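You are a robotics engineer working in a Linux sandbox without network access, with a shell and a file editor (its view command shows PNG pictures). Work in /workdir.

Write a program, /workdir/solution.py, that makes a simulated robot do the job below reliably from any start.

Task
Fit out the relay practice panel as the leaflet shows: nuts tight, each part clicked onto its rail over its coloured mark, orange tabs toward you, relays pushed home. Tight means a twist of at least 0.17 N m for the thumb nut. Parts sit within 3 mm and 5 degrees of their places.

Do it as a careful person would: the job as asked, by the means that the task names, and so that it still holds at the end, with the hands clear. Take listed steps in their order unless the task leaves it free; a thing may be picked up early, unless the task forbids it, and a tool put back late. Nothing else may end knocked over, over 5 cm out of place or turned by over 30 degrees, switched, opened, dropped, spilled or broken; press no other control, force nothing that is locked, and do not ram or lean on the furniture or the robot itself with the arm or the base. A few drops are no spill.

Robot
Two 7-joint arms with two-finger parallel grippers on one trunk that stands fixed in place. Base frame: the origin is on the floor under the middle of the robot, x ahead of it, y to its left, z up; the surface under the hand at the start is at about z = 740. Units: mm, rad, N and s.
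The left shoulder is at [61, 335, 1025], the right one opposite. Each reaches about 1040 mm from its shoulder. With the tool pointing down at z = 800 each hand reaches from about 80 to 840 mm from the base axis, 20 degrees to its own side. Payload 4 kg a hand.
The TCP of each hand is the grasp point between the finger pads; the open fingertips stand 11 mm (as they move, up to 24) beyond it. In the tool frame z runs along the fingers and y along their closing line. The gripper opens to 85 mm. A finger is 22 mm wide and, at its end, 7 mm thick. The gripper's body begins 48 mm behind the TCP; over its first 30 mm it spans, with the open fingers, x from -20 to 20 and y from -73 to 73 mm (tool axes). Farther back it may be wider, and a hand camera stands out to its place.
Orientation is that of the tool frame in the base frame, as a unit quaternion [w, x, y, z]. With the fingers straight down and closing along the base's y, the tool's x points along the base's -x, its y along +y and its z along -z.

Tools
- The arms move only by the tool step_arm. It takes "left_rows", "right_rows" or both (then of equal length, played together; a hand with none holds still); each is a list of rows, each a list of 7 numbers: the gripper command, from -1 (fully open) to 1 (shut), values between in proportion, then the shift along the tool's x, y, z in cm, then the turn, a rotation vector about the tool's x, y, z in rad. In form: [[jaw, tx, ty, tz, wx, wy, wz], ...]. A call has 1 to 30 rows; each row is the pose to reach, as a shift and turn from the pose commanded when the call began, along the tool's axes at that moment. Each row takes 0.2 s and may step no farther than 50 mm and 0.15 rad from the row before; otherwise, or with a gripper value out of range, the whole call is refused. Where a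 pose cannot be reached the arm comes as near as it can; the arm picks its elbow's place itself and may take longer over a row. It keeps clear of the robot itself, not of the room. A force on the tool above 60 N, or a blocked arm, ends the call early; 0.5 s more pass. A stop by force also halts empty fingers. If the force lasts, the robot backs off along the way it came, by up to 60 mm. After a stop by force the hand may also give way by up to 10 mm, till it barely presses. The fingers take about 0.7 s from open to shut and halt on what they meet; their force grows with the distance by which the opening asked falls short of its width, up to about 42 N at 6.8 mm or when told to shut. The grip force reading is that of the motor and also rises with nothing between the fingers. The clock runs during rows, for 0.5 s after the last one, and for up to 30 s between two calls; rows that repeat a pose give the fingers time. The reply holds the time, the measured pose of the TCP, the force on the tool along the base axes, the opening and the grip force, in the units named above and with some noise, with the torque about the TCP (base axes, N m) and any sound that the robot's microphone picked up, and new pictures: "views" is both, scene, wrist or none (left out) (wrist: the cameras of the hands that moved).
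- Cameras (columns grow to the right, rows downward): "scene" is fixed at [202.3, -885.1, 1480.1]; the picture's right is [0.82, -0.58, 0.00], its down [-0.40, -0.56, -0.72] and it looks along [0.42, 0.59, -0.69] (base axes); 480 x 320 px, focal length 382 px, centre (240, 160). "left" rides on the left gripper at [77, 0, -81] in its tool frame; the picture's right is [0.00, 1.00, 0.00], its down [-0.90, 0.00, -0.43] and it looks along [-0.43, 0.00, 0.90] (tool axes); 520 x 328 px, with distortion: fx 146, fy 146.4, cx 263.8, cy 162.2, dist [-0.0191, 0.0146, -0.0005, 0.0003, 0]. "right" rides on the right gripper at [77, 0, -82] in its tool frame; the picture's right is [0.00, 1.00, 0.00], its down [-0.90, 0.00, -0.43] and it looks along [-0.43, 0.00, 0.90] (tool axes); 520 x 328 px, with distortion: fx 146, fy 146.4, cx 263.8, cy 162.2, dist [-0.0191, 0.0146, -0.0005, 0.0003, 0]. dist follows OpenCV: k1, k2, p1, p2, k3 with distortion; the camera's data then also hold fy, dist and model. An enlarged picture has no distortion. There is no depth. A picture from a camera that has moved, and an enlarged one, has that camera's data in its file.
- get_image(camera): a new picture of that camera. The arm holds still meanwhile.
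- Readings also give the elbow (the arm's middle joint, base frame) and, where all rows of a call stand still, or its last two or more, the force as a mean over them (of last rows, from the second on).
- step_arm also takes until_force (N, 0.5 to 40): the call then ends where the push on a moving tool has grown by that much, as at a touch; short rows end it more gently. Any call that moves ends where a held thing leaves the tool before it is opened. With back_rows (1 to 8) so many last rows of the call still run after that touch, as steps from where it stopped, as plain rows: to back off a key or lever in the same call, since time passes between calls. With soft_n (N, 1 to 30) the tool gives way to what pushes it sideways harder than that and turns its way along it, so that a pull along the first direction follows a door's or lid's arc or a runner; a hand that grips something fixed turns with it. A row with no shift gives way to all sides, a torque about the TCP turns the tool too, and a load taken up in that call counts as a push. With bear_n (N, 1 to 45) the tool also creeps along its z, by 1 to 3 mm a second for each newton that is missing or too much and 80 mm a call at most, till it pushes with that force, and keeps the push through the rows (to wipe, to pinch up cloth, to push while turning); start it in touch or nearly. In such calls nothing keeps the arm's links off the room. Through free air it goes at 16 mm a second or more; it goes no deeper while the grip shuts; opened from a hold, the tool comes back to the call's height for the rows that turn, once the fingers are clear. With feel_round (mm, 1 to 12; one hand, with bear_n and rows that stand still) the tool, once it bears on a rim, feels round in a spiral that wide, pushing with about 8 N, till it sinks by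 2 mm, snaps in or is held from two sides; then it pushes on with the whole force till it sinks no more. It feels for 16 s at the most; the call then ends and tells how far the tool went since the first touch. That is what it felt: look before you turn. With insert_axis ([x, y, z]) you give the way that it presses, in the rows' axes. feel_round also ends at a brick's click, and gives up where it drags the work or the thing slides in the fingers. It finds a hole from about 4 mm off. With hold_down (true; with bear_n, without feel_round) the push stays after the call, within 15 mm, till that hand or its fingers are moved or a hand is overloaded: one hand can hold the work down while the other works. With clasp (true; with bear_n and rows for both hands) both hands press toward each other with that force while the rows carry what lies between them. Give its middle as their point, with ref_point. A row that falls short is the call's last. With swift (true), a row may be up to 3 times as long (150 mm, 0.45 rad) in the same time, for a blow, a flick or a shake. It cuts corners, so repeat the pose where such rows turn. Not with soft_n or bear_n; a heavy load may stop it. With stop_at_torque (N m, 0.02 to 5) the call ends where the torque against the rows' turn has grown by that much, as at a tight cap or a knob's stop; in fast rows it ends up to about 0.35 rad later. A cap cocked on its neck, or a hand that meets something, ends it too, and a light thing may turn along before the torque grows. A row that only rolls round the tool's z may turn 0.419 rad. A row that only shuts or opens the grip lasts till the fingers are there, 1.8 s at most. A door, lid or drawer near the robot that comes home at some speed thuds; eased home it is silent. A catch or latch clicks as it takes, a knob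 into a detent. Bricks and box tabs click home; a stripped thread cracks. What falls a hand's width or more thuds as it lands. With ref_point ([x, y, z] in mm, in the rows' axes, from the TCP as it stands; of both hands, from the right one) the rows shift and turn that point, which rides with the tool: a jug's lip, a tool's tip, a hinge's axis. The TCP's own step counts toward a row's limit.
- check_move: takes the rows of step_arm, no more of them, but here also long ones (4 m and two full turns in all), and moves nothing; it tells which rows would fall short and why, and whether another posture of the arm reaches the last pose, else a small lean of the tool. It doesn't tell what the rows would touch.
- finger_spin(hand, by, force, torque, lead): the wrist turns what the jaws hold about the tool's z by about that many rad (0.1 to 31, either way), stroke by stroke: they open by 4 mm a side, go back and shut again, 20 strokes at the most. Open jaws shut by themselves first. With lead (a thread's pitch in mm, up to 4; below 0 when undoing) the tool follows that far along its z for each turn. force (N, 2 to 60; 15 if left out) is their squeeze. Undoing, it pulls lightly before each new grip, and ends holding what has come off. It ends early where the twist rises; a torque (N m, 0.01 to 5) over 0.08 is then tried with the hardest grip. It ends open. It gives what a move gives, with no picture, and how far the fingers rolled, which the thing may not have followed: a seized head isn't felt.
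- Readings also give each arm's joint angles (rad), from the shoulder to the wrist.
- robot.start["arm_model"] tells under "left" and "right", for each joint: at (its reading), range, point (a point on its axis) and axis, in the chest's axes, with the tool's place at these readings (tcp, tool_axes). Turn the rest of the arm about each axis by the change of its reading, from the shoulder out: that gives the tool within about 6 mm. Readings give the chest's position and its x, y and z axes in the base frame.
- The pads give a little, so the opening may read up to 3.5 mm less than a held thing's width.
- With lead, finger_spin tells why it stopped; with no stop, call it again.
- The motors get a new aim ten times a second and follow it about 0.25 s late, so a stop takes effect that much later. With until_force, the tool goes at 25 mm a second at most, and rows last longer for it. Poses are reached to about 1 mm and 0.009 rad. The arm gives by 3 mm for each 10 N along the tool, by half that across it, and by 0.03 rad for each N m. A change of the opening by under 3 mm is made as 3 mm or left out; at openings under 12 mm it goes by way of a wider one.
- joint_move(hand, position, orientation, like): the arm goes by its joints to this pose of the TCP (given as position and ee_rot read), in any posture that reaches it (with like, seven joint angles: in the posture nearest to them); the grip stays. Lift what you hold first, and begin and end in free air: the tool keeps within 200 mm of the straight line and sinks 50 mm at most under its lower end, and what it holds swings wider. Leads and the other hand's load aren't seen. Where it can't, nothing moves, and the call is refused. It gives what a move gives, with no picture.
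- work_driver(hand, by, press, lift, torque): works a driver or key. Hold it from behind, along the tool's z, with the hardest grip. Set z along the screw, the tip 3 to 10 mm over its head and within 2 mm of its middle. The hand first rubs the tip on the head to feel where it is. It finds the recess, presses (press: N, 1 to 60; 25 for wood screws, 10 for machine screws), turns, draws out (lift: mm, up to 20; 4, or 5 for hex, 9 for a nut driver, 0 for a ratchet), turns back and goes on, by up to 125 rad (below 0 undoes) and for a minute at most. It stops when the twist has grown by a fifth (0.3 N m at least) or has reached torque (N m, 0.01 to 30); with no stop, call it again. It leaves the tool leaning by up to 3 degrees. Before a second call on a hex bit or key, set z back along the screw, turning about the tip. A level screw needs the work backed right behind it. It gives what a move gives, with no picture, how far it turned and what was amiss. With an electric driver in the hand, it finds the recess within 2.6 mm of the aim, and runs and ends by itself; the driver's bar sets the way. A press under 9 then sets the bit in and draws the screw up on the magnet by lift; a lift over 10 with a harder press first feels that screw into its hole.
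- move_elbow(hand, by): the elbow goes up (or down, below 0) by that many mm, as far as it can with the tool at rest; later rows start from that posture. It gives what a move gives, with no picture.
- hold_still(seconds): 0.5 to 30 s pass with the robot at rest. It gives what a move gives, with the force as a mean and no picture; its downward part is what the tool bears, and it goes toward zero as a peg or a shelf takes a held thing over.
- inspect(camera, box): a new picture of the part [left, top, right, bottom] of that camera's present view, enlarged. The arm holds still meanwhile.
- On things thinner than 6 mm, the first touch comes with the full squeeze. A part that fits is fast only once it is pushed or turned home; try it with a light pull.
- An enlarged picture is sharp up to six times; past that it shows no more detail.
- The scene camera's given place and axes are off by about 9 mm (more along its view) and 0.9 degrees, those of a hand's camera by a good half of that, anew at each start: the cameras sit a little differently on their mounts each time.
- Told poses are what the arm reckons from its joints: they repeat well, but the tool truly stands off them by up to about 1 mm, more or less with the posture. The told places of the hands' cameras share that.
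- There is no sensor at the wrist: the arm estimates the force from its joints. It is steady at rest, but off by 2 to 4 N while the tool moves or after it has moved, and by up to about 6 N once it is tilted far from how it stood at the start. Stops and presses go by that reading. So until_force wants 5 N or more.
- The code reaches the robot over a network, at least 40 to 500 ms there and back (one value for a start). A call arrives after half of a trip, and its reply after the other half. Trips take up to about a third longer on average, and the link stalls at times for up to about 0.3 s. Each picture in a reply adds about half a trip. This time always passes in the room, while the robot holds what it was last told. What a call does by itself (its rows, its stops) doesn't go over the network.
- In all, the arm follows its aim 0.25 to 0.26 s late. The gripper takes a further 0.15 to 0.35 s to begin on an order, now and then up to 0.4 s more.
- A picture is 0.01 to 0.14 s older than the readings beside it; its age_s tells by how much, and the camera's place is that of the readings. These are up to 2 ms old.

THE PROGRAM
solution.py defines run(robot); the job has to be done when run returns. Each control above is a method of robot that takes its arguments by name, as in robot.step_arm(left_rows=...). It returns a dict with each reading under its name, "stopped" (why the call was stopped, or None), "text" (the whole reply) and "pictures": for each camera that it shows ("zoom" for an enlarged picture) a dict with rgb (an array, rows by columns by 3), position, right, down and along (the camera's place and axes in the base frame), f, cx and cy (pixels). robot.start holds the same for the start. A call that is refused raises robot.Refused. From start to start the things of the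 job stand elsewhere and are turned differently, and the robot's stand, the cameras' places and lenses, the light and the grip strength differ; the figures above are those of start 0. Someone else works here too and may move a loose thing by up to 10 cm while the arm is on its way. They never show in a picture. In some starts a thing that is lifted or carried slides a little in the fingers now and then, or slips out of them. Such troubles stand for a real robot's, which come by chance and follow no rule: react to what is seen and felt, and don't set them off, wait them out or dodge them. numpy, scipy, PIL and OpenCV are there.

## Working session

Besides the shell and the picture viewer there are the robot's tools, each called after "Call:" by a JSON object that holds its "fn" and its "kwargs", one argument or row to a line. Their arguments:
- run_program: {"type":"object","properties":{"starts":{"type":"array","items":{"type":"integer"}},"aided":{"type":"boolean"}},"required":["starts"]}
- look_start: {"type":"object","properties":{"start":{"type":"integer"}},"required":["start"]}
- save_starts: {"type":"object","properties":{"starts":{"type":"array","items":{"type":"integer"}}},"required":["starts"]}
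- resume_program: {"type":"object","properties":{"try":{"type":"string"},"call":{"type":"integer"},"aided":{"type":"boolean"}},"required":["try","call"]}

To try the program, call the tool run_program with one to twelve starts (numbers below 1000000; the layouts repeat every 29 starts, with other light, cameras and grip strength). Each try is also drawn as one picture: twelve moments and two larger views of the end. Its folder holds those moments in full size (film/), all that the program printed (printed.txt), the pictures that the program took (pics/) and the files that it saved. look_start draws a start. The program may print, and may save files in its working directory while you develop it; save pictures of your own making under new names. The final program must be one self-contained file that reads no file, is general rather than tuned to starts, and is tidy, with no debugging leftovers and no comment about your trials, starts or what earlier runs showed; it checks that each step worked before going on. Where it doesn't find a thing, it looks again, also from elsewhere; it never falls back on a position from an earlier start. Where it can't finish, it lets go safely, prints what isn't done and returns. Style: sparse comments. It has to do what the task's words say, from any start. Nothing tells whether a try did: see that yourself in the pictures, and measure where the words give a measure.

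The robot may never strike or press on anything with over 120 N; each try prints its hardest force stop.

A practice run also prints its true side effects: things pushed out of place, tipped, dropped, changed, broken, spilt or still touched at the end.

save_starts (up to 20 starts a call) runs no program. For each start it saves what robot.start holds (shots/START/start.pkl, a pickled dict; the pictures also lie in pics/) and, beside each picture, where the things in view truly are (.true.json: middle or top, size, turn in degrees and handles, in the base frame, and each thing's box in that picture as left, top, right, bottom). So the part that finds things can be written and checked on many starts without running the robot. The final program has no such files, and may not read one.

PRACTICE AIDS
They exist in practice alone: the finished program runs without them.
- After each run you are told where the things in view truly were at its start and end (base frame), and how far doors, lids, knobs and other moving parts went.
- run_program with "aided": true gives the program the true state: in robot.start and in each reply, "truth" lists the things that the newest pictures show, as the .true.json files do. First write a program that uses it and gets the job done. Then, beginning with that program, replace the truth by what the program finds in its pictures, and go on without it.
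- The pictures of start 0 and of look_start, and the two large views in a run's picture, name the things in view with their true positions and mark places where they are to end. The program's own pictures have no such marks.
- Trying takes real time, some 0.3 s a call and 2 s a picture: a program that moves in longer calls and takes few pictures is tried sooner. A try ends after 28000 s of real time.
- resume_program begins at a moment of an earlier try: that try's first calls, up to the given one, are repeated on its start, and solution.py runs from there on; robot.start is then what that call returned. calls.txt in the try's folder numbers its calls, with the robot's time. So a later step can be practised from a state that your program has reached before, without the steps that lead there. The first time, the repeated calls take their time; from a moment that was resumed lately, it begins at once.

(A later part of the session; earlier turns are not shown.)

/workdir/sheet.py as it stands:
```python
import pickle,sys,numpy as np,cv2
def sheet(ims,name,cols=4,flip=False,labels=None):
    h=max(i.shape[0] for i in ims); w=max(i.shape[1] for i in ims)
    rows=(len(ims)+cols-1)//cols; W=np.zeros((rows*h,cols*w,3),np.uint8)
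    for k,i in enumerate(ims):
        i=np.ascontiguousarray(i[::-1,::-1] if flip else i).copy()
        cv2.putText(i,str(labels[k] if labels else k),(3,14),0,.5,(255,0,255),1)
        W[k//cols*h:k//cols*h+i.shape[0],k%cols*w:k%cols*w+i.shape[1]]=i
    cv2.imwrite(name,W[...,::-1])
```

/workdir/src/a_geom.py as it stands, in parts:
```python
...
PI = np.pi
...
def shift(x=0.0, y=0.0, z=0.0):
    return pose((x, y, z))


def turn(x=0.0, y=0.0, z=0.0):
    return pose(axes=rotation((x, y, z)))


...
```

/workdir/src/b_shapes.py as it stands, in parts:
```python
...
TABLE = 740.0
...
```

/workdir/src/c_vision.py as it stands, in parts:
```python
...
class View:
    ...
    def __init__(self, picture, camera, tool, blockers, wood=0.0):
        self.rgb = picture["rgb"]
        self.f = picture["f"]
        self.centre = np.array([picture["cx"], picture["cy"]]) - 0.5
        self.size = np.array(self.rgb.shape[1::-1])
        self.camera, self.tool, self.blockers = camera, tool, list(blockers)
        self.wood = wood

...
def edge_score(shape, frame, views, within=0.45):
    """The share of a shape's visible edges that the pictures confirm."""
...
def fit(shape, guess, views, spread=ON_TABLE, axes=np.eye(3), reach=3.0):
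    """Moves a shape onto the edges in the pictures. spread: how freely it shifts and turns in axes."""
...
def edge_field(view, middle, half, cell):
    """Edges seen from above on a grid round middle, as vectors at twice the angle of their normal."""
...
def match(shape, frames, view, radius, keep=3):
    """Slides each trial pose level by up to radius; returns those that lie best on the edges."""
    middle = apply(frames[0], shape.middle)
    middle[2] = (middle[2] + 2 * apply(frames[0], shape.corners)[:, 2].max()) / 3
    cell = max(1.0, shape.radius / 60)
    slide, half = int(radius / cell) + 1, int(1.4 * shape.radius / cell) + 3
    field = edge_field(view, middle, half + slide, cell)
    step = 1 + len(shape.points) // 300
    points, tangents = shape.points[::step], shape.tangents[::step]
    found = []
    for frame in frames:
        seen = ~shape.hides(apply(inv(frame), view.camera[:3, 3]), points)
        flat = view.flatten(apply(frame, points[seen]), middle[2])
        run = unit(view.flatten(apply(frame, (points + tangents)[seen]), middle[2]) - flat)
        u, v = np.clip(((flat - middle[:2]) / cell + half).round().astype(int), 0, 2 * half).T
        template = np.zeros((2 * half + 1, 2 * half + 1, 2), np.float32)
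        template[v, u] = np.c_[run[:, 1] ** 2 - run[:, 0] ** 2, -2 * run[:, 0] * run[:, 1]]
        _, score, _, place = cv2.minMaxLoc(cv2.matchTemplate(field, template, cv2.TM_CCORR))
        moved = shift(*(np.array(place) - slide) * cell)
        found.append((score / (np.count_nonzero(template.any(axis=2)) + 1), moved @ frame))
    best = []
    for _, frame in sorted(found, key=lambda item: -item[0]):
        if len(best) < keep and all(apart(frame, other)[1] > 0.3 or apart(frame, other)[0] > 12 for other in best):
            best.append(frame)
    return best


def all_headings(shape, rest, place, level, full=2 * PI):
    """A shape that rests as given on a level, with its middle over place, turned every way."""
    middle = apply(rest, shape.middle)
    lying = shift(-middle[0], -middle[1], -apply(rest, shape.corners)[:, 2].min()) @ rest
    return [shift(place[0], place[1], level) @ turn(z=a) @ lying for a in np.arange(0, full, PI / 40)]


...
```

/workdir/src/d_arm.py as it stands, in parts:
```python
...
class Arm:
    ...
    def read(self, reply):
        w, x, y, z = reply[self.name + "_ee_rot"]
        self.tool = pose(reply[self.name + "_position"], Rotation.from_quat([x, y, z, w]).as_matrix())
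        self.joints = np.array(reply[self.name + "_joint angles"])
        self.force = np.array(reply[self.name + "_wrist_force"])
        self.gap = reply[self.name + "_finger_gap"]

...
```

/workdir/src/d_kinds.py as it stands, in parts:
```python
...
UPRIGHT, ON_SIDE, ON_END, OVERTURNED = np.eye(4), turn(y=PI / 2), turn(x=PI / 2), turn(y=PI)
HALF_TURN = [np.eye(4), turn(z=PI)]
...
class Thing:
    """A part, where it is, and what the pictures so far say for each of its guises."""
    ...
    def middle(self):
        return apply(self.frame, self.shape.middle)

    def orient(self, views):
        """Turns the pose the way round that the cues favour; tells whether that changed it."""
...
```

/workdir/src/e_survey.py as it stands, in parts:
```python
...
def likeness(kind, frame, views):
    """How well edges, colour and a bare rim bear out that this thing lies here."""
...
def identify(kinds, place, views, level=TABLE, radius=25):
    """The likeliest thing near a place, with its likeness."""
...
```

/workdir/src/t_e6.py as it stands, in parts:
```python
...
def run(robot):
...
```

```bash
cd /workdir; cat src/d_kinds.py src/e_survey.py; cat g16.py off.py
```

```text
# ---------------------------------------------------------------- kinds of parts

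X, Y, Z = np.eye(3)
UPRIGHT, ON_SIDE, ON_END, OVERTURNED = np.eye(4), turn(y=PI / 2), turn(x=PI / 2), turn(y=PI)
HALF_TURN = [np.eye(4), turn(z=PI)]
TILTS = (0, 0.25, -0.25, 0.5, -0.5, 0.75, -0.75)

Grip = collections.namedtuple("Grip", "tool width cost")


def pinch(closing, approach, tip, width, cost=0.0):
    """Tool poses in a part's frame, both ways round and tilted, with the fingers no deeper than tip."""
    grips = []
    for flip, tilt in itertools.product(HALF_TURN, TILTS):
        straight = pose(tip - 6 * approach, np.c_[np.cross(closing, approach), closing, approach]) @ flip
        deeper = (6 - 11 * abs(np.sin(tilt))) / np.cos(tilt)
        grips.append(Grip(straight @ turn(y=tilt) @ shift(z=deeper - finger_reach(width)), width, cost + 4 * abs(tilt)))
    return grips


def side_pinch(closing, across, depth, z, width, cost=0.0):
    return [grip for way in (across, -across) for grip in pinch(closing, way, way * depth + z * Z, width, cost)]


def patch_cue(points, weights, bias):
    """Evidence from -1 to 1 that some points of a part have a telling tint."""
    def cue(shape, frame, view):
        seen = points[view.shows_on(shape, frame, points)]
        if not len(seen):
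            return 0.0
        tints = tint(sample(view.rgb, view.project(apply(frame, seen)))) - view.wood
        return np.clip(tints @ weights + bias, -1, 1).sum() / (len(seen) + 1)
    return cue


def pin_cue(shape, frame, view):
    """Evidence from -1 to 1 that a relay's uneven pin rows run as its pose says."""
    ys, zs = np.arange(-11.5, 11.6, 0.25), np.arange(-5.25, -1, 0.5)
    rows = np.searchsorted(ys, PIN_ROWS)
    evidence = 0.0
    for x in (-6.6, 6.6):
        grid = np.dstack(np.broadcast_arrays(x, ys[None], zs[:, None]))
        grid = grid[view.shows_on(shape, frame, grid[:, len(ys) // 2])]
        if len(grid) > 2 and view.scale(frame[:3, 3]) > 2.5:
            levels = tint(sample(view.rgb, view.project(apply(frame, grid))))[..., 2]
            ridge = ndimage.maximum_filter1d(abs(levels - ndimage.median_filter(levels, (1, 11))).mean(0), 5)
            right, mirrored = np.sort(ridge[rows])[:2].sum(), np.sort(ridge[::-1][rows])[:2].sum()
            evidence += 0.5 * (right - mirrored) / (right + mirrored + 0.1)
    return evidence


def spots(xs, ys, zs):
    return np.array(list(itertools.product(xs, ys, zs)), float)


DARK = (0, 0, -2.5), -1.6
TAB_CUE = patch_cue(np.vstack([spots((-3.5, 3.5), (-38.5, -40.5), (1.2, 3.6)), spots((-2, 2), (-42,), (1.2, 3.6)),
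                               spots((-5, 5), (-38.5, -39.5, -40.5), (2.4,))]), (2, -2, 0), -1.1)


class Kind:
    """twins: turns that leave a part the same; guises: turns that only its cues tell apart."""

    def __init__(self, shape, colour, spread, rests, grips, twins=HALF_TURN[:1], guises=HALF_TURN[:1], cues=()):
        self.shape, self.colour, self.colour_spread = shape, np.array(colour), np.array(spread)
        self.rests, self.grips, self.twins, self.guises, self.cues = rests, grips, twins, guises, cues


def block_kind(colour, spread):
    grips = (pinch(Y, -Z, (6.5, 0, 22.5), 50) + pinch(Y, -Z, (-6.5, 0, 22.5), 50) + side_pinch(Y, X, 4, 7.5, 50)
             + side_pinch(Z, X, 4, 26.8, 38.2, 1) + side_pinch(X, Y, -10, 8, 12, 1) + pinch(X, Z, 20 * Z, 12, 1))
    return Kind(BLOCK, colour, spread, [ON_SIDE, UPRIGHT, ON_END, OVERTURNED], grips, twins=HALF_TURN)


def base_kind(shape, colour, spread):
    width = np.ptp(shape.corners[:, 0])
    grips = (pinch(X, -Z, 13 * Z, width) + pinch(Y, -Z, 18.5 * Z, 52, 1.5) + pinch(X, Z, 20 * Z, width)
             + side_pinch(Y, X, 6, 30.3, 52) + side_pinch(Z, X, 6, 18.25, 21.1, 1))
    return Kind(shape, colour, spread, [ON_SIDE, UPRIGHT, OVERTURNED], grips, guises=HALF_TURN, cues=[TAB_CUE])


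def relay_kind(shape, colour, spread, end_cue):
    thick, wide, high = np.ptp(shape.solids[0], axis=0)
    top = shape.corners[:, 2].max()
    grips = (pinch(Y, -Z, 19.5 * Z, wide) + pinch(X, -Z, 19.5 * Z, thick, 1.5) + pinch(Y, Z, 12 * Z, wide)
             + side_pinch(Y, X, 5, 4, wide) + side_pinch(X, Y, 2, 4, thick)
             + side_pinch(Z, X, 7, (top - PIN_LENGTH) / 2, top + PIN_LENGTH, 6))
    guises = HALF_TURN + [shift(z=high) @ turn(x=PI), shift(z=high) @ turn(y=PI)]
    rests = [rest @ guise for rest in (ON_SIDE, ON_END) for guise in HALF_TURN] + [OVERTURNED, UPRIGHT]
    return Kind(shape, colour, spread, rests, grips, guises=guises, cues=[end_cue, pin_cue])


KINDS = {
    "rail": Kind(RAIL, (-0.1, 0.15, -0.3), (0.2, 0.3, 2), [UPRIGHT, OVERTURNED],
                 [grip for x in (0, -35, 35) for grip in pinch(Y, -Z, (x, 0, 1), 35, abs(x) / 25)]
                 + pinch(Y, Z, (35, 0, 5.5), 27), twins=HALF_TURN),
    "thumb nut": Kind(NUT, (0.15, -0.7, -0.6), (0.2, 0.4, 0.9), [UPRIGHT, OVERTURNED, ON_SIDE],
                      [grip for way in ring(1, 0, n=12)[:6] for grip in pinch(way, -Z, 8.5 * Z, 23)
                       + pinch(way, Z, 5.5 * Z, 14)] + side_pinch(Y, X, 4, -5.5, 14),
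                      twins=[turn(z=a) for a in np.arange(12) * PI / 6]),
    "circuit breaker": Kind(BREAKER, (-0.13, 0.2, 0), (0.12, 0.15, 0.5), [UPRIGHT, ON_SIDE],
                            pinch(X, -Z, 42 * Z, 17.5) + pinch(Y, -Z, 53 * Z, 44.6, 1.5) + side_pinch(Y, X, 6, 63, 44.6),
                            guises=HALF_TURN, cues=[patch_cue(spots((-4, 0, 4), (14, 16), (67.8,)), (3, 0, 0), -0.7),
                                                    patch_cue(spots((-5.8, 0, 5.8), (-13, -11), (73, 76.5)), *DARK)]),
    "earth bar": Kind(EARTH_BAR, (-0.9, -0.3, -0.5), (0.45, 0.3, 0.6), [ON_SIDE, UPRIGHT],
                      pinch(X, -Z, 13 * Z, 16) + pinch(Y, -Z, 13 * Z, 56, 1.5) + side_pinch(Y, X, 5.5, 13, 56)
                      + side_pinch(Z, X, 5.5, 22.7, 30, 1), twins=HALF_TURN),
    "red block": block_kind((1.0, 0.2, -1.1), (0.5, 0.3, 0.8)),
    "grey block": block_kind((-0.15, 0.22, -0.35), (0.12, 0.15, 0.5)),
    "blue block": block_kind((-0.75, 0.8, -0.55), (0.35, 0.35, 0.6)),
    "narrow black base": base_kind(NARROW_BASE, (-0.08, 0.12, -1.4), (0.15, 0.2, 0.5)),
    "blue base": base_kind(NARROW_BASE, (-0.7, 0.75, -0.55), (0.35, 0.35, 0.6)),
    "wide black base": base_kind(WIDE_BASE, (-0.08, 0.12, -1.5), (0.15, 0.2, 0.45)),
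    "grey base": base_kind(WIDE_BASE, (-0.12, 0.17, -0.6), (0.15, 0.2, 0.45)),
    "clear relay": relay_kind(CLEAR_RELAY, (-0.03, 0.05, -0.45), (0.15, 0.2, 0.6), patch_cue(
        np.vstack([spots((-10.55, 0, 10.55), (-11, -3, 2.5, 11), (0, 3)), spots((-5, 5), (-13.4, 13.4), (3,))]), *DARK)),
    "amber relay": relay_kind(AMBER_RELAY, (0.4, -0.7, -0.7), (0.25, 0.4, 0.6),
                              patch_cue(spots((-9, -2, 2, 9), (-11, -3, 2.5, 11), (0,)), (-2, 2, -1), -0.2)),
    "timer": relay_kind(TIMER, (-0.08, 0, 0.1), (0.1, 0.15, 0.4), patch_cue(
        np.vstack([spots((-8.2, -4, 0, 4, 8.2), (-4,), (48, 50.6)), spots((0,), (-12.2, 4.2), (48,))]), *DARK)),
}
CHANNEL_KIND = Kind(CHANNEL, (0.3, 0.35, -0.35), (0.2, 0.2, 0.6), [UPRIGHT], [])


class Thing:
    """A part, where it is, and what the pictures so far say for each of its guises."""

    def __init__(self, kind, frame):
        self.kind, self.shape, self.frame = kind, kind.shape, frame
        self.votes = np.zeros(len(kind.guises))

    @property
    def body(self):
        return self.shape, self.frame

    @property
    def middle(self):
        return apply(self.frame, self.shape.middle)

    def orient(self, views):
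        """Turns the pose the way round that the cues favour; tells whether that changed it."""
        for view, cue in itertools.product(views, self.kind.cues):
            self.votes += view.scale(self.middle) * np.array([cue(self.shape, self.frame @ guise, view)
                                                              for guise in self.kind.guises])
        best = int(self.votes.argmax())
        self.frame = self.frame @ self.kind.guises[best]
        self.votes = self.votes[np.arange(len(self.votes)) ^ best]
        return best != 0


# ---------------------------------------------------------------- finding things

CELL = 2.0
MAP_CORNER = np.array([150.0, -860.0])
MAP = MAP_CORNER + CELL * np.dstack(np.mgrid[:460, :860])


def wood_tint(views):
    return np.median(np.vstack([tint(view.rgb[::6, ::6]).reshape(-1, 3) for view in views]), axis=0)


def disc(radius):
    return cv2.getStructuringElement(cv2.MORPH_ELLIPSE, (2 * int(radius / CELL) + 1,) * 2)


def footprint(items, margin=0.0):
    mask = np.zeros(MAP.shape[:2], np.uint8)
    for shape, frame in items:
        for solid in shape.solids:
            cells = (apply(frame, solid)[:, :2] - MAP_CORNER)[:, ::-1] / CELL
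            cv2.fillConvexPoly(mask, cv2.convexHull(cells.round().astype(np.int32)), 1)
    return cv2.dilate(mask, disc(margin)) > 0


def depth_in(mask):
    return CELL * cv2.distanceTransform(mask.astype(np.uint8), cv2.DIST_L2, cv2.DIST_MASK_PRECISE)


def clutter_map(views):
    """For each cell of the table, the share of pictures that show no bare wood there; nan if none shows it."""
    cells = np.dstack([MAP, np.full(MAP.shape[:2], TABLE + 6)])
    seen, odd = np.zeros((2, *MAP.shape[:2]))
    for view in views:
        hidden = cv2.dilate(sum(view.outline(*blocker) for blocker in view.blockers[:2]), np.ones((25, 25)))
        pixels = np.clip(view.project(cells), -9, 9999)
        shown = view.covers(pixels) & (sample(hidden, pixels) == 0)
        seen += shown
        odd += shown * sample(view.odd, pixels)
    return odd / np.where(seen > 0, seen, np.nan)


def largest_patch(mask):
    labels, count = ndimage.label(mask)
    if not count:
        raise Trouble("the table is not in view")
    return labels == 1 + np.bincount(labels.ravel())[1:].argmax()


def table_top(clutter):
    """The cells of the table: unlike the tiled floor it has long runs of one colour."""
    top = np.ones(clutter.shape, bool)
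    for axis, kernel in ((1, (3, 101)), (0, (101, 3))):
        runs = cv2.morphologyEx((clutter < 0.3).astype(np.uint8), cv2.MORPH_OPEN, np.ones(kernel), borderValue=0)
        span = np.nonzero((largest_patch(clutter < 0.3) & (runs > 0)).any(axis))[0]
        index = np.indices(top.shape)[1 - axis]
        top &= (index >= span[0]) & (index <= span[-1])
    return top


def find_leaflet(mask):
    """The pose of the leaflet's foot: the longest side of the largest patch that faces the robot."""
    patch = largest_patch(cv2.morphologyEx(mask.astype(np.uint8), cv2.MORPH_OPEN, disc(20)))
    hull = ConvexHull(MAP[patch])
    ends = hull.points[hull.simplices]
    outward = hull.equations[(np.linalg.norm(ends[:, 0] - ends[:, 1], axis=1) * -hull.equations[:, 0]).argmax()]
    along = np.array([outward[1], -outward[0]])
    foot = hull.points[hull.points @ outward[:2] + outward[2] > -20] @ along
    middle = along * (foot.min() + foot.max()) / 2 - outward[:2] * outward[2]
    return shift(*middle, TABLE) @ turn(z=np.arctan2(-outward[1], -outward[0]))


def best_views(views, point, radius, count=2):
    """The pictures that show the surroundings of a point most steeply."""
    rim = ring(radius, 0, n=12) + point

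    def merit(view):
        return view.shows(rim).mean() + 0.3 * unit(view.camera[:3, 3] - point)[2]

    return sorted((view for view in views if view.shows(point[None])[0]), key=merit, reverse=True)[:count]


def colour_match(kind, colour, slack=1.0):
    return np.exp(-0.5 * np.sum(((colour - kind.colour) / (slack * kind.colour_spread)) ** 2))


def likeness(kind, frame, views):
    """How well edges, colour and a bare rim bear out that this thing lies here."""
    colours, rims = [], []
    for view in views:
        mask = view.outline(kind.shape, frame)
        beyond = cv2.distanceTransform(1 - mask, cv2.DIST_L2, 3) / view.scale(frame[:3, 3])
        rim = (beyond > 5) & (beyond < 10)
        rims.append(view.odd[rim].sum() / max(rim.sum(), 1))
        colours.append(colour_match(kind, view.colour(mask)))
    return edge_score(kind.shape, frame, views) * (0.3 + 0.7 * np.mean(colours)) * (1 - 0.5 * np.mean(rims))


def identify(kinds, place, views, level=TABLE, radius=25):
    """The likeliest thing near a place, with its likeness."""
    fits, best = {}, (0.0, None)
    for kind in kinds:
        if kind.shape not in fits:
            trials = [frame for rest in kind.rests for frame in
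                      match(kind.shape, all_headings(kind.shape, rest, place, level), views[0], radius, keep=2)]
            trials.sort(key=lambda frame: -edge_score(kind.shape, frame, views, 1.5))
            fits[kind.shape] = [fit(kind.shape, frame, views)[0] for frame in trials[:4]]
        for frame in fits[kind.shape]:
            score = likeness(kind, frame, views)
            if score > best[0]:
                best = score, Thing(kind, frame)
    if best[1]:
        best[1].orient(views)
    return best


def find_things(kinds, mask, views):
    """Identifies what lies in each patch of a mask; gives (likeness, thing) pairs."""
    mask, found = ndimage.binary_fill_holes(mask), []
    while (depth := depth_in(mask)).max() >= 7 and len(found) < 40:
        place = np.r_[MAP[np.unravel_index(depth.argmax(), depth.shape)], TABLE + 10]
        reach = min(depth.max(), 30)
        blob = Shape([cylinder(reach, -10, 10)], pitch=8), pose(place)
        mask &= ~footprint([blob], 6)
        near = best_views(views, place, 50)
        if near:
            colours = [view.colour(view.outline(*blob)) for view in near]
            likely = [kind for kind in kinds if max(colour_match(kind, colour, 2) for colour in colours) > 0.3]
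            score, thing = identify(likely, place, near, radius=32)
            if score > 0.2:
                mask &= ~footprint([thing.body], 9)
                found.append((score, thing))
    return sorted(found, key=lambda item: -item[0])
exec(open('off.py').read())
st=pickle.load(open('shots/0/start.pkl','rb')); p=st['pictures']['scene']; v=View(p,told_pose(p),np.eye(4),[])
Lf=shift(800,-151.5,740)@turn(z=-.035); e=apply(inv(Lf),v.camera[:3,3])
for px in ((337,50),(276,137)): g=apply(inv(Lf),v.ground(px,740)); print(e+(g-e)*(-212-e[1])/(g[1]-e[1]))
cols=collections.defaultdict(list)
for s in (0,1,2,6,9,13,20,26):
    vs,P,tr=survey(s); t=time.time(); prep(vs); C=clutter_map(vs); top=table_top(C)
    rails=[(RAIL,shift(*t['centre'])@turn(z=np.radians(t['yaw']))) for t in tr if 'mounting' in t['name']]
    m=(C>.7)&(depth_in(top)>3)&~footprint([(PLATE,P)]+rails+[(RAIL_REST,(rails[0][1]+rails[1][1])/2)],10)
    if s!=6: m&=~footprint([(LEAFLET,find_leaflet(m))],8)
    ch=largest_patch(m&(MAP[...,0]<750)); m&=~ch
    f=find_things(list(KINDS.values())[1:],m,vs)
    print(s,'%.0fs'%(time.time()-t),len(f),' '.join('%s %.2f'%(''.join(w[:3] for w in NAME[th.kind].split()),sc) for sc,th in f))
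    for t in tr[3:]:
        sc,th=min(f,key=lambda x:np.linalg.norm(x[1].middle-t['centre']))
        if np.linalg.norm(th.middle-t['centre'])>2.5 or NAME[th.kind].split()[0]!=t['name'].split()[0]: print('    !',t['name'],NAME[th.kind],th.middle-t['centre'],th.votes)
    for sc,th in f:
        if sc>.3: cols[NAME[th.kind]]+=[v.colour(v.outline(*th.body)) for v in best_views(vs,th.middle,50,3)]
for n,c in cols.items(): print(n,len(c),np.median(c,0),np.min(c,0),np.max(c,0))
import pickle,time,glob,sys
exec(''.join(open(f).read() for f in sorted(glob.glob('/workdir/src/[a-h]_*.py'))))
from sheet import sheet
np.set_printoptions(precision=2,suppress=True,linewidth=200)
def load(d): return View(d['picture'],d['camera'],d['tool'],hand(d.get('gap',85),d['tool'])[:2])
def draw(v,items,im=None,k=1):
    im=cv2.resize(v.rgb,None,fx=k,fy=k,interpolation=cv2.INTER_CUBIC) if im is None else im
    for s,T in items:
        for u in v.edges(s,T)[1]: cv2.circle(im,tuple(((u+.5)*k-.5).round().astype(int)),0,(0,255,0),-1)
    return im
import json
def pic(run,n,E,name='left',s=0,gap=85):
    f=glob.glob(f'/workdir/runs/{run}/pics/{n:03d}_zoom.json')[0]; p=json.load(open(f)); p['rgb']=cv2.imread(f[:-4]+'png')[...,::-1].copy()
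    st=pickle.load(open(f'/workdir/shots/{s}/start.pkl','rb'))
    class R: start=st
    a=Arm(R,name); told=told_pose(p); tool=told@inv(a.mount)
    return View(p,told@E,tool,hand(gap,tool)[:2])
def ortho(v,T,o,a,b,ha,hb,k=6,grid=5):
    A=np.arange(-ha*k,ha*k+1)/k; B=np.arange(hb*k,-hb*k-1,-1)/k
    im=sample(v.rgb,v.project(apply(T,np.array(o,float)+A[None,:,None]*np.array(a)+B[:,None,None]*np.array(b)))).copy()
    for i in np.nonzero(A%grid==0)[0]:
        for j in np.nonzero(B%grid==0)[0]: cv2.circle(im,(int(i),int(j)),1,(255,0,255) if A[i]==0 or B[j]==0 else (0,255,0),-1)
    return im
def survey(s):
    cal=pickle.load(open(f'runs/cal{s}.pkl','rb')); D=pickle.load(open(f'runs/008_start{s}/data.pkl','rb')); vs=[]
    for n,d in D['survey']:
        v=load(d); v.camera=v.camera@cal[n]; v.arm=n; vs.append(v)
    return vs,cal['left_plate'],D['truth']
def prep(vs):
    for n in ('left','right'):
        my=[v for v in vs if v.arm==n]; w=wood_tint(my[1::3])
        for v in my: v.wood=w
NAME={k:n for n,k in KINDS.items()}
```

```bash
cd /workdir; cat src/t_base.py src/t_collect.py g5.py mk.sh; cat /tmp/bash_jobs.1000/9c980e11b19d/stdout | head -50
```

```text
import pickle,time
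np.set_printoptions(precision=2,suppress=True,linewidth=200)
def dump(v): return dict(picture=dict(rgb=v.rgb,f=v.f,cx=v.centre[0]+.5,cy=v.centre[1]+.5),camera=v.camera,tool=v.tool)
SHOTS=[]
def draw(v,items=()):
    im=v.rgb.copy()
    for s,T in items:
        for u in v.edges(s,T)[1]: cv2.circle(im,tuple(u.round().astype(int)),1,(0,255,0),-1)
    SHOTS.append(im); cols=min(3,len(SHOTS)); rows=(len(SHOTS)+2)//3; W=np.zeros((rows*328,cols*520,3),np.uint8)
    for k,i in enumerate(SHOTS): W[k//3*328:k//3*328+i.shape[0],k%3*520:k%3*520+i.shape[1]]=i[:328,:520]
    cv2.imwrite('sheet.png',W[...,::-1])
def go(a,T):
    q=a.chain.solve(T)
    if q is None: raise Trouble('no ik')
    q0=a.joints; A=a.aim
    e0=offset(a.chain.forward(q0)[0],A)*(0,0,0,1,1,1); e1=offset(a.chain.forward(q)[0],T)*(0,0,0,1,1,1)
    def at(k): return pose(A[:3,3]*(1-k)+T[:3,3]*k,(a.chain.forward(q0*(1-k)+q*k)[0]@nudge(e0*(1-k)+e1*k))[:3,:3])
    fine=[at(k) for k in np.linspace(0,1,21)]
    n=int(20*max(max(d/45,r/.135) for d,r in map(apart,fine,fine[1:])))+1
    r=a.play([eased(a,at((k+1)/n)) for k in range(n)]); print('   go',n,'%.1f'%r['clock'],a.joints-q,np.array(apart(a.tool,T)))
home=lambda a: shift(400,a.side*400,1060)@turn(z=a.side*1.5)@DOWN
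def setup(robot,s=0):
    arms=[Arm(robot,'left'),Arm(robot,'right')]
    cal=pickle.load(open(f'/workdir/runs/cal{s}.pkl','rb'))
    for a in arms: a.mount_error=cal[a.name]; a.plate=cal[a.name+'_plate']
    return arms
def patch(robot,s=0):
    st=pickle.load(open(f'/workdir/shots/{s}/start.pkl','rb'))
    now=robot.start
    robot.start=st
    arms=setup(robot,s)
    r=robot.hold_still(seconds=.5)
    for a in arms: a.read(r); a.aim=a.tool
    return arms
def grip(close,approach,tip,width):
    y=np.array(close,float); z=unit(np.array(approach,float))
    return pose(np.array(tip)-z*finger_reach(width),np.c_[np.cross(y,z),y,z])
def brief(a,r,tag=''):
    extra={k:v for k,v in r.items() if not k.startswith(('left_','right_','chest','left joints','right joints','stopped in')) and k not in('text','pictures','truth','clock') and v is not None}
    print(tag,'t=%.1f'%r['clock'],a.tool[:3,3],'F',a.force,'T',r[a.name+'_torque'],'gap',a.gap,r[a.name+'_grip_force'],extra)
DEG=np.array([1,1,1,57.3,57.3,57.3])
def replate(a,P):
    v=a.look(P[:3,3]*.5+.5*(a.tool[:3,3]*(1,1,0)+(0,0,760)),100,[(a.load,a.tool@a.in_hand)] if a.load else []); P2,k=fit_dots(P,[v],FREE); print('   plate',offset(P,P2)*DEG,k); return P2
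def xpick(a,S,T,G,w):
    a.asked=w+24
    go(a,shift(z=80)@T@G); a.set_gap(w+24)
    vs=[a.look(apply(T,S.middle),S.radius+8)]
    T,sc=fit(S,T,vs); print('found',T[:3,3],sc); 
    r=a.glide(T@G,60); r=a.set_gap(0); brief(a,r,'shut')
    a.load=S; a.in_hand=inv(a.tool)@T
    a.glide(eased(a,shift(z=110)@a.aim),settle=2); xheld(a)
def xheld(a):
    S=a.load
    v=a.look(apply(a.tool@a.in_hand,S.middle),S.radius); H=v.tool@a.in_hand
    H2,sc=fit(S,H,[v],FREE); print('held',offset(H,H2)*DEG,'%.2f %.2f'%(sc,edge_score(S,H,[v]))); draw(v,[(S,H)])
def xplace(a,P,goal,push=30):
    T=P@goal@inv(a.in_hand); go(a,eased(a,shift(z=100)@T)); a.glide(shift(z=25)@T,settle=2)
    P=replate(a,P); T=P@goal@inv(a.in_hand); a.glide(shift(z=12)@T,30,settle=2); xheld(a)
    r=a.glide(shift(z=-3)@T,8,until_force=6); brief(a,r,'touch %.1f'%(a.tool[2,3]-T[2,3]))
    for k in range(16):
        r=a.glide(shift(z=-1.5)@a.aim,8,settle=2); print('   z %.1f %.1f'%(a.aim[2,3]-T[2,3],a.tool[2,3]-T[2,3]),a.force,[l for l in r['text'].split('\n') if not l.startswith(('left','right','chest','clock'))])
        if a.force[2]>push: break
    xheld(a)
    a.glide(shift(z=1)@a.tool,20); r=a.glide(shift(z=2)@a.aim,8,settle=2); brief(a,r,'pull')
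    a.set_gap(a.gap+12); a.load=None; a.glide(shift(z=30)@a.aim); a.glide(eased(a,shift(z=70)@a.aim))
    return P

def eased(a,T):
    ax=unit(np.cross(T[:3,3]-a.chain.shoulder,(0,0,1)))
    for k in np.arange(0,1,.03):
        U=pose(T[:3,3],rotation(ax*k)@T[:3,:3])
        if a.chain.spans(U): return U
def xover(A,B,GB,w):
    S=A.load; GA=inv(A.in_hand)
    up=-unit(GA[:3,2]+GB[:3,2]); ab=unit(GA[:3,2]-GB[:3,2])*B.side
    Rm=np.array([np.cross(ab,up),ab,up])
    H=pose((470,0,930),Rm)@shift(*-S.middle)
    B.asked=w+20
    print('ik',A.chain.solve(H@GA),B.chain.solve(H@GB),'clear',min(clearance(s,f,hand(A.gap,H@GA)) for s,f in hand(w+20,H@GB)))
    go(A,H@GA); go(B,H@GB@shift(z=-60)); B.set_gap(w+20); A.rest()
    H=A.tool@A.in_hand
    va=A.look(apply(H,S.middle),S.radius+5,hand(B.gap,B.tool)); vb=B.look(apply(H,S.middle),S.radius+5,hand(A.gap,A.tool))
    for vs in ([va],[vb],[va,vb]):
        H2,sc=fit(S,H,vs,FREE); print('over',offset(H,H2)*DEG,'%.2f'%sc)
    draw(va,[(S,H2)]); draw(vb,[(S,H2)]+hand(A.gap,A.tool))
    r=B.glide(H2@GB,40,settle=1); brief(B,r,'in'); print(offset(B.aim,B.tool))
    r=B.set_gap(0); brief(B,r,'shut'); A.read(r); brief(A,r,'giver')
    B.load=S; B.in_hand=inv(B.tool)@H2; A.load=None
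    r=A.set_gap(A.gap+16); A.glide(A.aim@shift(z=-70)); go(A,home(A)); B.rest(); xheld(B)
import pickle,time
def dump(v): return dict(picture=dict(rgb=v.rgb,f=v.f,cx=v.centre[0]+.5,cy=v.centre[1]+.5),camera=v.camera,tool=v.tool)
def run(robot):
    t0=time.time()
    arms=[Arm(robot,'left'),Arm(robot,'right')]
    out={'wide':[],'survey':[],'cal':[],'truth':robot.start['truth']}
    C=np.array([t for t in robot.start['truth'] if 'plate' in t['name']][0]['centre'])
    def go(a,T):
        q=a.chain.solve(T)
        if q is None: print('no ik',a.name,T[:3,3]); return False
        a.swing(T,q); return True
    home=lambda a: shift(400,a.side*400,1060)@turn(z=a.side*1.5)@DOWN
    for a in sorted(arms,key=lambda a:-a.side*a.tool[1,3]): go(a,home(a))
    for a in arms:
        for y in (600,450,300,150,0)[:5 if a.side<0 else 4]:
            if go(a,a.viewpoint([530,a.side*y,740],390,a.side*PI/2,0.15,.3)):
                for x in (350,530,710): out['survey'].append((a.name,dump(a.look([x,a.side*y,740],120))))
                if y==150: out['wide'].append((a.name,dump(a.look([530,0,740],300))))
        for k,(yaw,lean) in enumerate(((0.2,0),(0.2,.5),(1.3,.45),(2.3,0),(3.4,0))):
            T=a.viewpoint(C,250,a.side*yaw,lean,.44-lean*.6)
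            for lean2 in (lean,lean-.15,lean-.3):
                T=a.viewpoint(C,250,a.side*yaw,lean2*(1 if k!=2 else -1),.3)
                if a.chain.solve(T) is not None: break
            if go(a,T): a.rest(); v=a.look(C,105); out['cal'].append((a.name,dict(dump(v),read=a.tool)))
        go(a,home(a))
    pickle.dump(out,open('data.pkl','wb')); print(time.time()-t0)
exec(open('off.py').read())
for s in (0,1,2,6,9,13,20,26):
    D=pickle.load(open(f'runs/008_start{s}/data.pkl','rb')); tr=D['truth'][0]; cal={}
    for n,d in [(n,D['survey'][-3 if tr['centre'][0]<450 else -2][1]) for n in ('left','right')]:
        t=time.time(); T,sc=search_plate(load(d),(530,0),740,250); t1=time.time()-t
        S=[(c['camera'],sight_plate(load(c),T)) for m,c in D['cal'] if m==n]; k=len(S); S=[x for x in S if x[1] is not None]
        E,P,res=solve_mount(S); cal[n]=E; cal[n+'_plate']=P
        print(s,n[0],'%.2f'%sc,len(S),k,E[:3,3],P[:3,3]-tr['centre'],'%.2f'%np.degrees(wrap(heading(P)-np.radians(tr['yaw']))),'%.2f'%res,'%.1f %.1f'%(t1,time.time()-t))
    pickle.dump(cal,open(f'runs/cal{s}.pkl','wb'))
#!/bin/bash
cd /workdir; cat src/[a-h]_*.py "$@" > solution.py; python3 -m py_compile solution.py
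```

```bash
cd /workdir; sed -i 's/^for s in (0,1,2,6,9,13,20,26):/for s in map(int,sys.argv[1:]):/' g16.py; export OMP_NUM_THREADS=1; timeout 300 python3 -u -m cProfile -o /tmp/prof g16.py 0; python3 -c "
import pstats; pstats.Stats('/tmp/prof').sort_stats('tottime').print_stats(12)" | tail -18
```

```text
[  46.13 -212.    325.91]
[-110.7  -212.    142.58]
0 140s 18 redblo 0.73 thunut 0.72 blublo 0.71 cirbre 0.67 thunut 0.65 greblo 0.64 thunut 0.62 clerel 0.57 thunut 0.57 narblabas 0.56 grebas 0.53 greblo 0.52 earbar 0.50 widblabas 0.49 ambrel 0.47 clerel 0.38 blubas 0.35 tim 0.35
red block 3 [ 0.92  0.12 -0.9 ] [ 0.92  0.1  -0.95] [ 0.94  0.13 -0.89]
thumb nut 11 [ 0.15 -0.64 -0.85] [ 0.11 -0.67 -0.95] [ 0.18 -0.56 -0.07]
blue block 2 [-0.66  0.75 -0.49] [-0.68  0.74 -0.54] [-0.63  0.76 -0.45]
circuit breaker 3 [-0.12  0.2   0.18] [-0.13  0.18  0.14] [-0.12  0.21  0.21]
grey block 4 [-0.13  0.2  -0.12] [-0.14  0.18 -0.15] [-0.11  0.23 -0.09]
clear relay 4 [-0.04  0.1  -0.44] [-0.05  0.08 -0.51] [-0.01  0.13 -0.39]
narrow black base 2 [-0.08  0.14 -1.23] [-0.08  0.14 -1.3 ] [-0.08  0.14 -1.16]
grey base 3 [-0.12  0.21 -0.26] [-0.13  0.18 -0.32] [-0.1   0.22 -0.19]
earth bar 3 [-0.82 -0.41 -0.21] [-0.93 -0.44 -0.27] [-0.81 -0.39 -0.1 ]
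wide black base 3 [-0.02  0.04 -1.45] [-0.04 -0.03 -1.6 ] [ 0.03  0.06 -1.34]
amber relay 3 [ 0.26 -0.36 -0.61] [ 0.26 -0.38 -0.61] [ 0.27 -0.36 -0.54]
blue base 3 [-0.33  0.56 -0.25] [-0.39  0.53 -0.31] [-0.31  0.58 -0.21]
timer 1 [-0.13  0.08  0.2 ] [-0.13  0.08  0.2 ] [-0.13  0.08  0.2 ]
   Ordered by: internal time
   List reduced from 2678 to 12 due to restriction <12>

   ncalls  tottime  percall  cumtime  percall filename:lineno(function)
    42960   88.882    0.002   88.882    0.002 {matchTemplate}
   267729   11.141    0.000   11.141    0.000 {method 'reduce' of 'numpy.ufunc' objects}
    79662    5.625    0.000    9.198    0.000 <string>:147(hides)
      537    3.726    0.007  119.613    0.223 <string>:449(match)
   160764    3.138    0.000    3.138    0.000 {method 'reduceat' of 'numpy.ufunc' objects}
   319625    2.464    0.000    2.555    0.000 <string>:52(apply)
    61856    1.867    0.000    3.639    0.000 <string>:327(project)
    11260    1.700    0.000    3.453    0.000 <string>:368(nearest_edges)
     1348    1.488    0.001    1.488    0.001 {distanceTransform}
      537    1.171    0.002    8.542    0.016 <string>:438(edge_field)
    23175    0.996    0.000    0.996    0.000 {remap}
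```

View /workdir/start0/pics/000_scene.png

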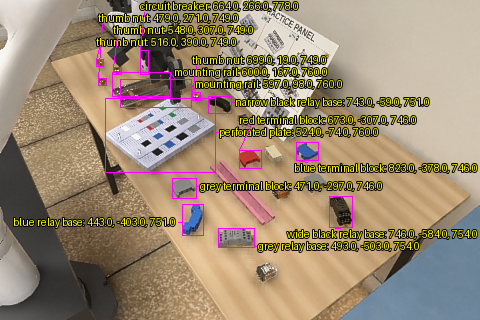

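```bash
cd /workdir; python3 - <<'EOF'
p='src/c_vision.py'; s=open(p).read()
s=s.replace("""    cell = max(1.0, shape.radius / 60)
""","""    cell = np.clip(shape.radius / 28, 1.0, 2.7)
""")
s=s.replace("""    field = edge_field(view, middle, half + slide, cell)
""","""    field = np.moveaxis(edge_field(view, middle, half + slide, cell), 2, 0).copy()
    windows = np.lib.stride_tricks.sliding_window_view(field, (2 * slide + 1,) * 2, axis=(1, 2))
""")
s=s.replace("""        u, v = np.clip(((flat - middle[:2]) / cell + half).round().astype(int), 0, 2 * half).T
        template = np.zeros((2 * half + 1, 2 * half + 1, 2), np.float32)
        template[v, u] = np.c_[run[:, 1] ** 2 - run[:, 0] ** 2, -2 * run[:, 0] * run[:, 1]]
        _, score, _, place = cv2.minMaxLoc(cv2.matchTemplate(field, template, cv2.TM_CCORR))
        moved = shift(*(np.array(place) - slide) * cell)
        found.append((score / (np.count_nonzero(template.any(axis=2)) + 1), moved @ frame))
""","""        u, v = np.clip(((flat - middle[:2]) / cell + half).round().astype(int), 0, 2 * half).T
        once = np.unique(u * 1000 + v, return_index=True)[1]
        template = np.array([run[:, 1] ** 2 - run[:, 0] ** 2, -2 * run[:, 0] * run[:, 1]], np.float32)
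        _, score, _, place = cv2.minMaxLoc(np.tensordot(template[:, once], windows[:, v[once], u[once]]))
        found.append((score / (len(once) + 1), shift(*(np.array(place) - slide) * cell) @ frame))
""")
s=s.replace("def all_headings(shape, rest, place, level, full=2 * PI):","def all_headings(shape, rest, place, level):")
s=s.replace("""    return [shift(place[0], place[1], level) @ turn(z=a) @ lying for a in np.arange(0, full, PI / 40)]""",
"""    count = 4 * int(min(20, shape.radius / 3))
    return [shift(place[0], place[1], level) @ turn(z=2 * PI * k / count) @ lying for k in range(count)]""")
open(p,'w').write(s)
p='src/e_survey.py'; s=open(p).read()
a=s.index("def identify"); b=s.index("def find_things")
s=s[:a]+'''def identify(kinds, place, views, level=TABLE, radius=25):
    """The likeliest thing near a place, with its likeness. The usual ways to lie are tried first."""
    best = 0.0, None
    for usual in (True, False):
        fits = {}
        for kind in kinds:
            if kind.shape not in fits:
                trials = [frame for rest in (kind.rests if usual else kind.tumbles) for frame in
                          match(kind.shape, all_headings(kind.shape, rest, place, level), views[0], radius)]
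                trials.sort(key=lambda frame: -edge_score(kind.shape, frame, views, 1.5))
                fits[kind.shape] = [fit(kind.shape, frame, views)[0] for frame in trials[:4]]
            for frame in fits[kind.shape]:
                score = likeness(kind, frame, views)
                if score > best[0]:
                    best = score, Thing(kind, frame)
        if best[0] > 0.42:
            break
    if best[1]:
        best[1].orient(views)
    return best


'''+s[b:]
open(p,'w').write(s)
p='src/d_kinds.py'; s=open(p).read()
s=s.replace("""    def __init__(self, shape, colour, spread, rests, grips, twins=HALF_TURN[:1], guises=HALF_TURN[:1], cues=()):
        self.shape, self.colour, self.colour_spread = shape, np.array(colour), np.array(spread)
        self.rests, self.grips, self.twins, self.guises, self.cues = rests, grips, twins, guises, cues
""","""    def __init__(self, shape, colour, spread, rests, grips, twins=HALF_TURN[:1], guises=HALF_TURN[:1], cues=()):
        self.shape, self.colour, self.colour_spread = shape, np.array(colour), np.array(spread)
        self.rests, self.tumbles = rests
        self.grips, self.twins, self.guises, self.cues = grips, twins, guises, cues
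""")
s=s.replace("[ON_SIDE, UPRIGHT, ON_END, OVERTURNED]","([ON_SIDE, UPRIGHT], [ON_END, OVERTURNED])")
s=s.replace("[ON_SIDE, UPRIGHT, OVERTURNED]","([ON_SIDE, UPRIGHT], [OVERTURNED])")
s=s.replace("rests = [rest @ guise for rest in (ON_SIDE, ON_END) for guise in HALF_TURN] + [OVERTURNED, UPRIGHT]","rests = [rest @ guise for rest in (ON_SIDE, ON_END) for guise in HALF_TURN], [OVERTURNED, UPRIGHT]")
s=s.replace("[UPRIGHT, OVERTURNED],","([UPRIGHT], [OVERTURNED]),").replace("[UPRIGHT, OVERTURNED, ON_SIDE]","([UPRIGHT, OVERTURNED], [ON_SIDE])")
s=s.replace(" [UPRIGHT, ON_SIDE],"," ([UPRIGHT, ON_SIDE], []),").replace(" [ON_SIDE, UPRIGHT],"," ([ON_SIDE, UPRIGHT], []),").replace("0.6), [UPRIGHT], [])","0.6), ([UPRIGHT], []), [])")
open(p,'w').write(s)
EOF
export OMP_NUM_THREADS=1; (timeout 500 python3 -u g16.py 0 1 2 6 > /tmp/a.txt 2>&1 &  timeout 500 python3 -u g16.py 9 13 20 26 > /tmp/b.txt 2>&1; wait); cat /tmp/a.txt /tmp/b.txt
python3 - <<'EOF'
import cv2,numpy as np
ims=[cv2.imread(f'/workdir/shots/{s}/pics/000_scene.png') for s in (0,1,2,9)]
print([i is None for i in ims])
cv2.imwrite('/workdir/v/a.png',cv2.resize(np.vstack([np.hstack(ims[:2]),np.hstack(ims[2:])]),None,fx=1.5,fy=1.5,interpolation=cv2.INTER_CUBIC))
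EOF
```

```text
[  46.13 -212.    325.91]
[-110.7  -212.    142.58]
0 47s 19 redblo 0.73 thunut 0.72 blublo 0.71 cirbre 0.67 greblo 0.64 thunut 0.63 thunut 0.62 thunut 0.61 clerel 0.57 narblabas 0.56 grebas 0.53 earbar 0.50 widblabas 0.49 ambrel 0.47 clerel 0.39 blubas 0.35 tim 0.35 greblo 0.28 clerel 0.22
    ! grey terminal block grey block [ 5.9   3.93 -0.  ] [0.]
1 38s 18 greblo 0.66 greblo 0.61 ambrel 0.61 cirbre 0.61 grebas 0.59 thunut 0.59 thunut 0.59 thunut 0.57 thunut 0.55 blublo 0.53 redblo 0.52 tim 0.51 narblabas 0.49 narblabas 0.48 clerel 0.40 clerel 0.39 earbar 0.37 blubas 0.35
    ! wide black relay base narrow black base [-1.47  2.64  0.4 ] [-0.24 -2.25]
2 49s 20 blublo 0.73 thunut 0.73 thunut 0.71 thunut 0.71 tim 0.66 redblo 0.62 greblo 0.60 greblo 0.60 thunut 0.56 cirbre 0.53 earbar 0.48 grebas 0.48 widblabas 0.46 blubas 0.41 narblabas 0.39 ambrel 0.39 clerel 0.37 clerel 0.37 tim 0.25 tim 0.24
6 65s 23 blublo 0.70 redblo 0.67 cirbre 0.65 thunut 0.64 thunut 0.62 greblo 0.62 greblo 0.62 thunut 0.56 ambrel 0.56 blubas 0.53 grebas 0.52 narblabas 0.48 thunut 0.47 clerel 0.35 clerel 0.34 earbar 0.34 widblabas 0.33 clerel 0.32 greblo 0.26 greblo 0.25 greblo 0.24 cirbre 0.22 tim 0.20
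red block 10 [ 0.87  0.14 -0.81] [ 0.72  0.1  -1.  ] [ 0.94  0.16 -0.68]
thumb nut 44 [ 0.15 -0.61 -0.67] [-0.14 -0.68 -0.98] [0.19 0.11 0.52]
blue block 10 [-0.66  0.76 -0.43] [-0.71  0.63 -0.54] [-0.45  0.8  -0.32]
circuit breaker 11 [-0.12  0.19  0.15] [-0.13  0.15  0.01] [-0.1   0.22  0.21]
grey block 16 [-0.15  0.24 -0.14] [-0.16  0.21 -0.24] [-0.14  0.26 -0.08]
clear relay 25 [-0.04  0.09 -0.46] [-0.13  0.01 -0.57] [0.02 0.21 0.14]
narrow black base 14 [-0.05  0.1  -1.13] [-0.12  0.05 -1.67] [-0.02  0.21 -0.53]
grey base 11 [-0.13  0.22 -0.29] [-0.15  0.18 -0.55] [-0.1   0.24 -0.19]
earth bar 11 [-0.69 -0.39 -0.18] [-0.93 -0.44 -0.27] [-0.24 -0.21 -0.08]
wide black base 9 [-0.05  0.1  -1.19] [-0.08 -0.03 -1.6 ] [ 0.03  0.16 -0.72]
amber relay 12 [ 0.3  -0.54 -0.61] [ 0.26 -0.79 -0.75] [ 0.36 -0.34 -0.52]
blue base 12 [-0.45  0.65 -0.36] [-0.58  0.53 -0.52] [-0.31  0.74 -0.21]
timer 7 [-0.09  0.08  0.28] [-0.13  0.05  0.2 ] [-0.08  0.1   0.35]
[  46.13 -212.    325.91]
[-110.7  -212.    142.58]
9 67s 18 thunut 0.74 cirbre 0.68 greblo 0.67 redblo 0.64 thunut 0.59 thunut 0.57 earbar 0.52 greblo 0.48 grebas 0.48 clerel 0.45 ambrel 0.44 blublo 0.42 narblabas 0.39 clerel 0.34 widblabas 0.34 blubas 0.32 thunut 0.28 greblo 0.21
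    ! grey relay base grey base [ 0.55 -6.65  0.4 ] [ 0.   -0.77]
13 42s 18 thunut 0.73 thunut 0.70 redblo 0.64 greblo 0.62 earbar 0.61 tim 0.60 greblo 0.59 cirbre 0.58 cirbre 0.58 thunut 0.55 clerel 0.54 blublo 0.54 thunut 0.49 blubas 0.47 widblabas 0.40 narblabas 0.39 ambrel 0.38 grebas 0.38
20 42s 19 blublo 0.78 ambrel 0.75 redblo 0.75 thunut 0.69 thunut 0.68 thunut 0.68 thunut 0.66 cirbre 0.64 greblo 0.63 earbar 0.63 blubas 0.62 widblabas 0.57 greblo 0.53 tim 0.53 grebas 0.50 clerel 0.46 narblabas 0.44 clerel 0.36 greblo 0.26
26 88s 17 cirbre 0.63 tim 0.62 thunut 0.60 blublo 0.60 greblo 0.58 thunut 0.57 earbar 0.56 greblo 0.55 blubas 0.51 thunut 0.46 redblo 0.45 grebas 0.43 clerel 0.41 clerel 0.37 thunut 0.34 narblabas 0.32 grebas 0.27
    ! wide black relay base grey base [ 0.11 -0.27  0.4 ] [ 0.   -1.89]
    ! blue relay base blue base [ 0.6  -5.76  0.25] [ 0.   -0.08]
thumb nut 37 [ 0.14 -0.57 -0.48] [-0.14 -0.66 -1.04] [ 0.18 -0.14  0.46]
circuit breaker 12 [-0.12  0.2   0.09] [-0.13  0.15 -0.05] [-0.1   0.21  0.2 ]
grey block 21 [-0.15  0.24 -0.12] [-0.16  0.19 -0.25] [-0.13  0.26  0.04]
red block 10 [ 0.93  0.14 -0.96] [ 0.67  0.13 -1.06] [ 0.97  0.19 -0.62]
earth bar 11 [-0.84 -0.36 -0.17] [-0.91 -0.41 -0.27] [-0.77 -0.31 -0.05]
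grey base 12 [-0.13  0.21 -0.23] [-0.16  0.18 -0.61] [-0.1   0.25 -0.12]
clear relay 16 [-0.04  0.09 -0.46] [-0.07  0.04 -0.6 ] [-0.01  0.15 -0.29]
amber relay 9 [ 0.28 -0.38 -0.64] [ 0.11 -0.84 -0.71] [ 0.33 -0.1  -0.21]
blue block 10 [-0.57  0.72 -0.36] [-0.71  0.6  -0.43] [-0.41  0.77 -0.2 ]
narrow black base 10 [-0.1   0.18 -1.16] [-0.12  0.05 -1.56] [-0.02  0.2  -0.3 ]
wide black base 9 [-0.06  0.11 -1.25] [-0.07  0.04 -1.42] [-0.01  0.14 -1.02]
blue base 10 [-0.54  0.71 -0.51] [-0.69  0.6  -0.64] [-0.38  0.8  -0.45]
timer 9 [-0.08  0.07  0.28] [-0.09  0.04  0.07] [-0.07  0.08  0.33]
[False, False, False, False]
```

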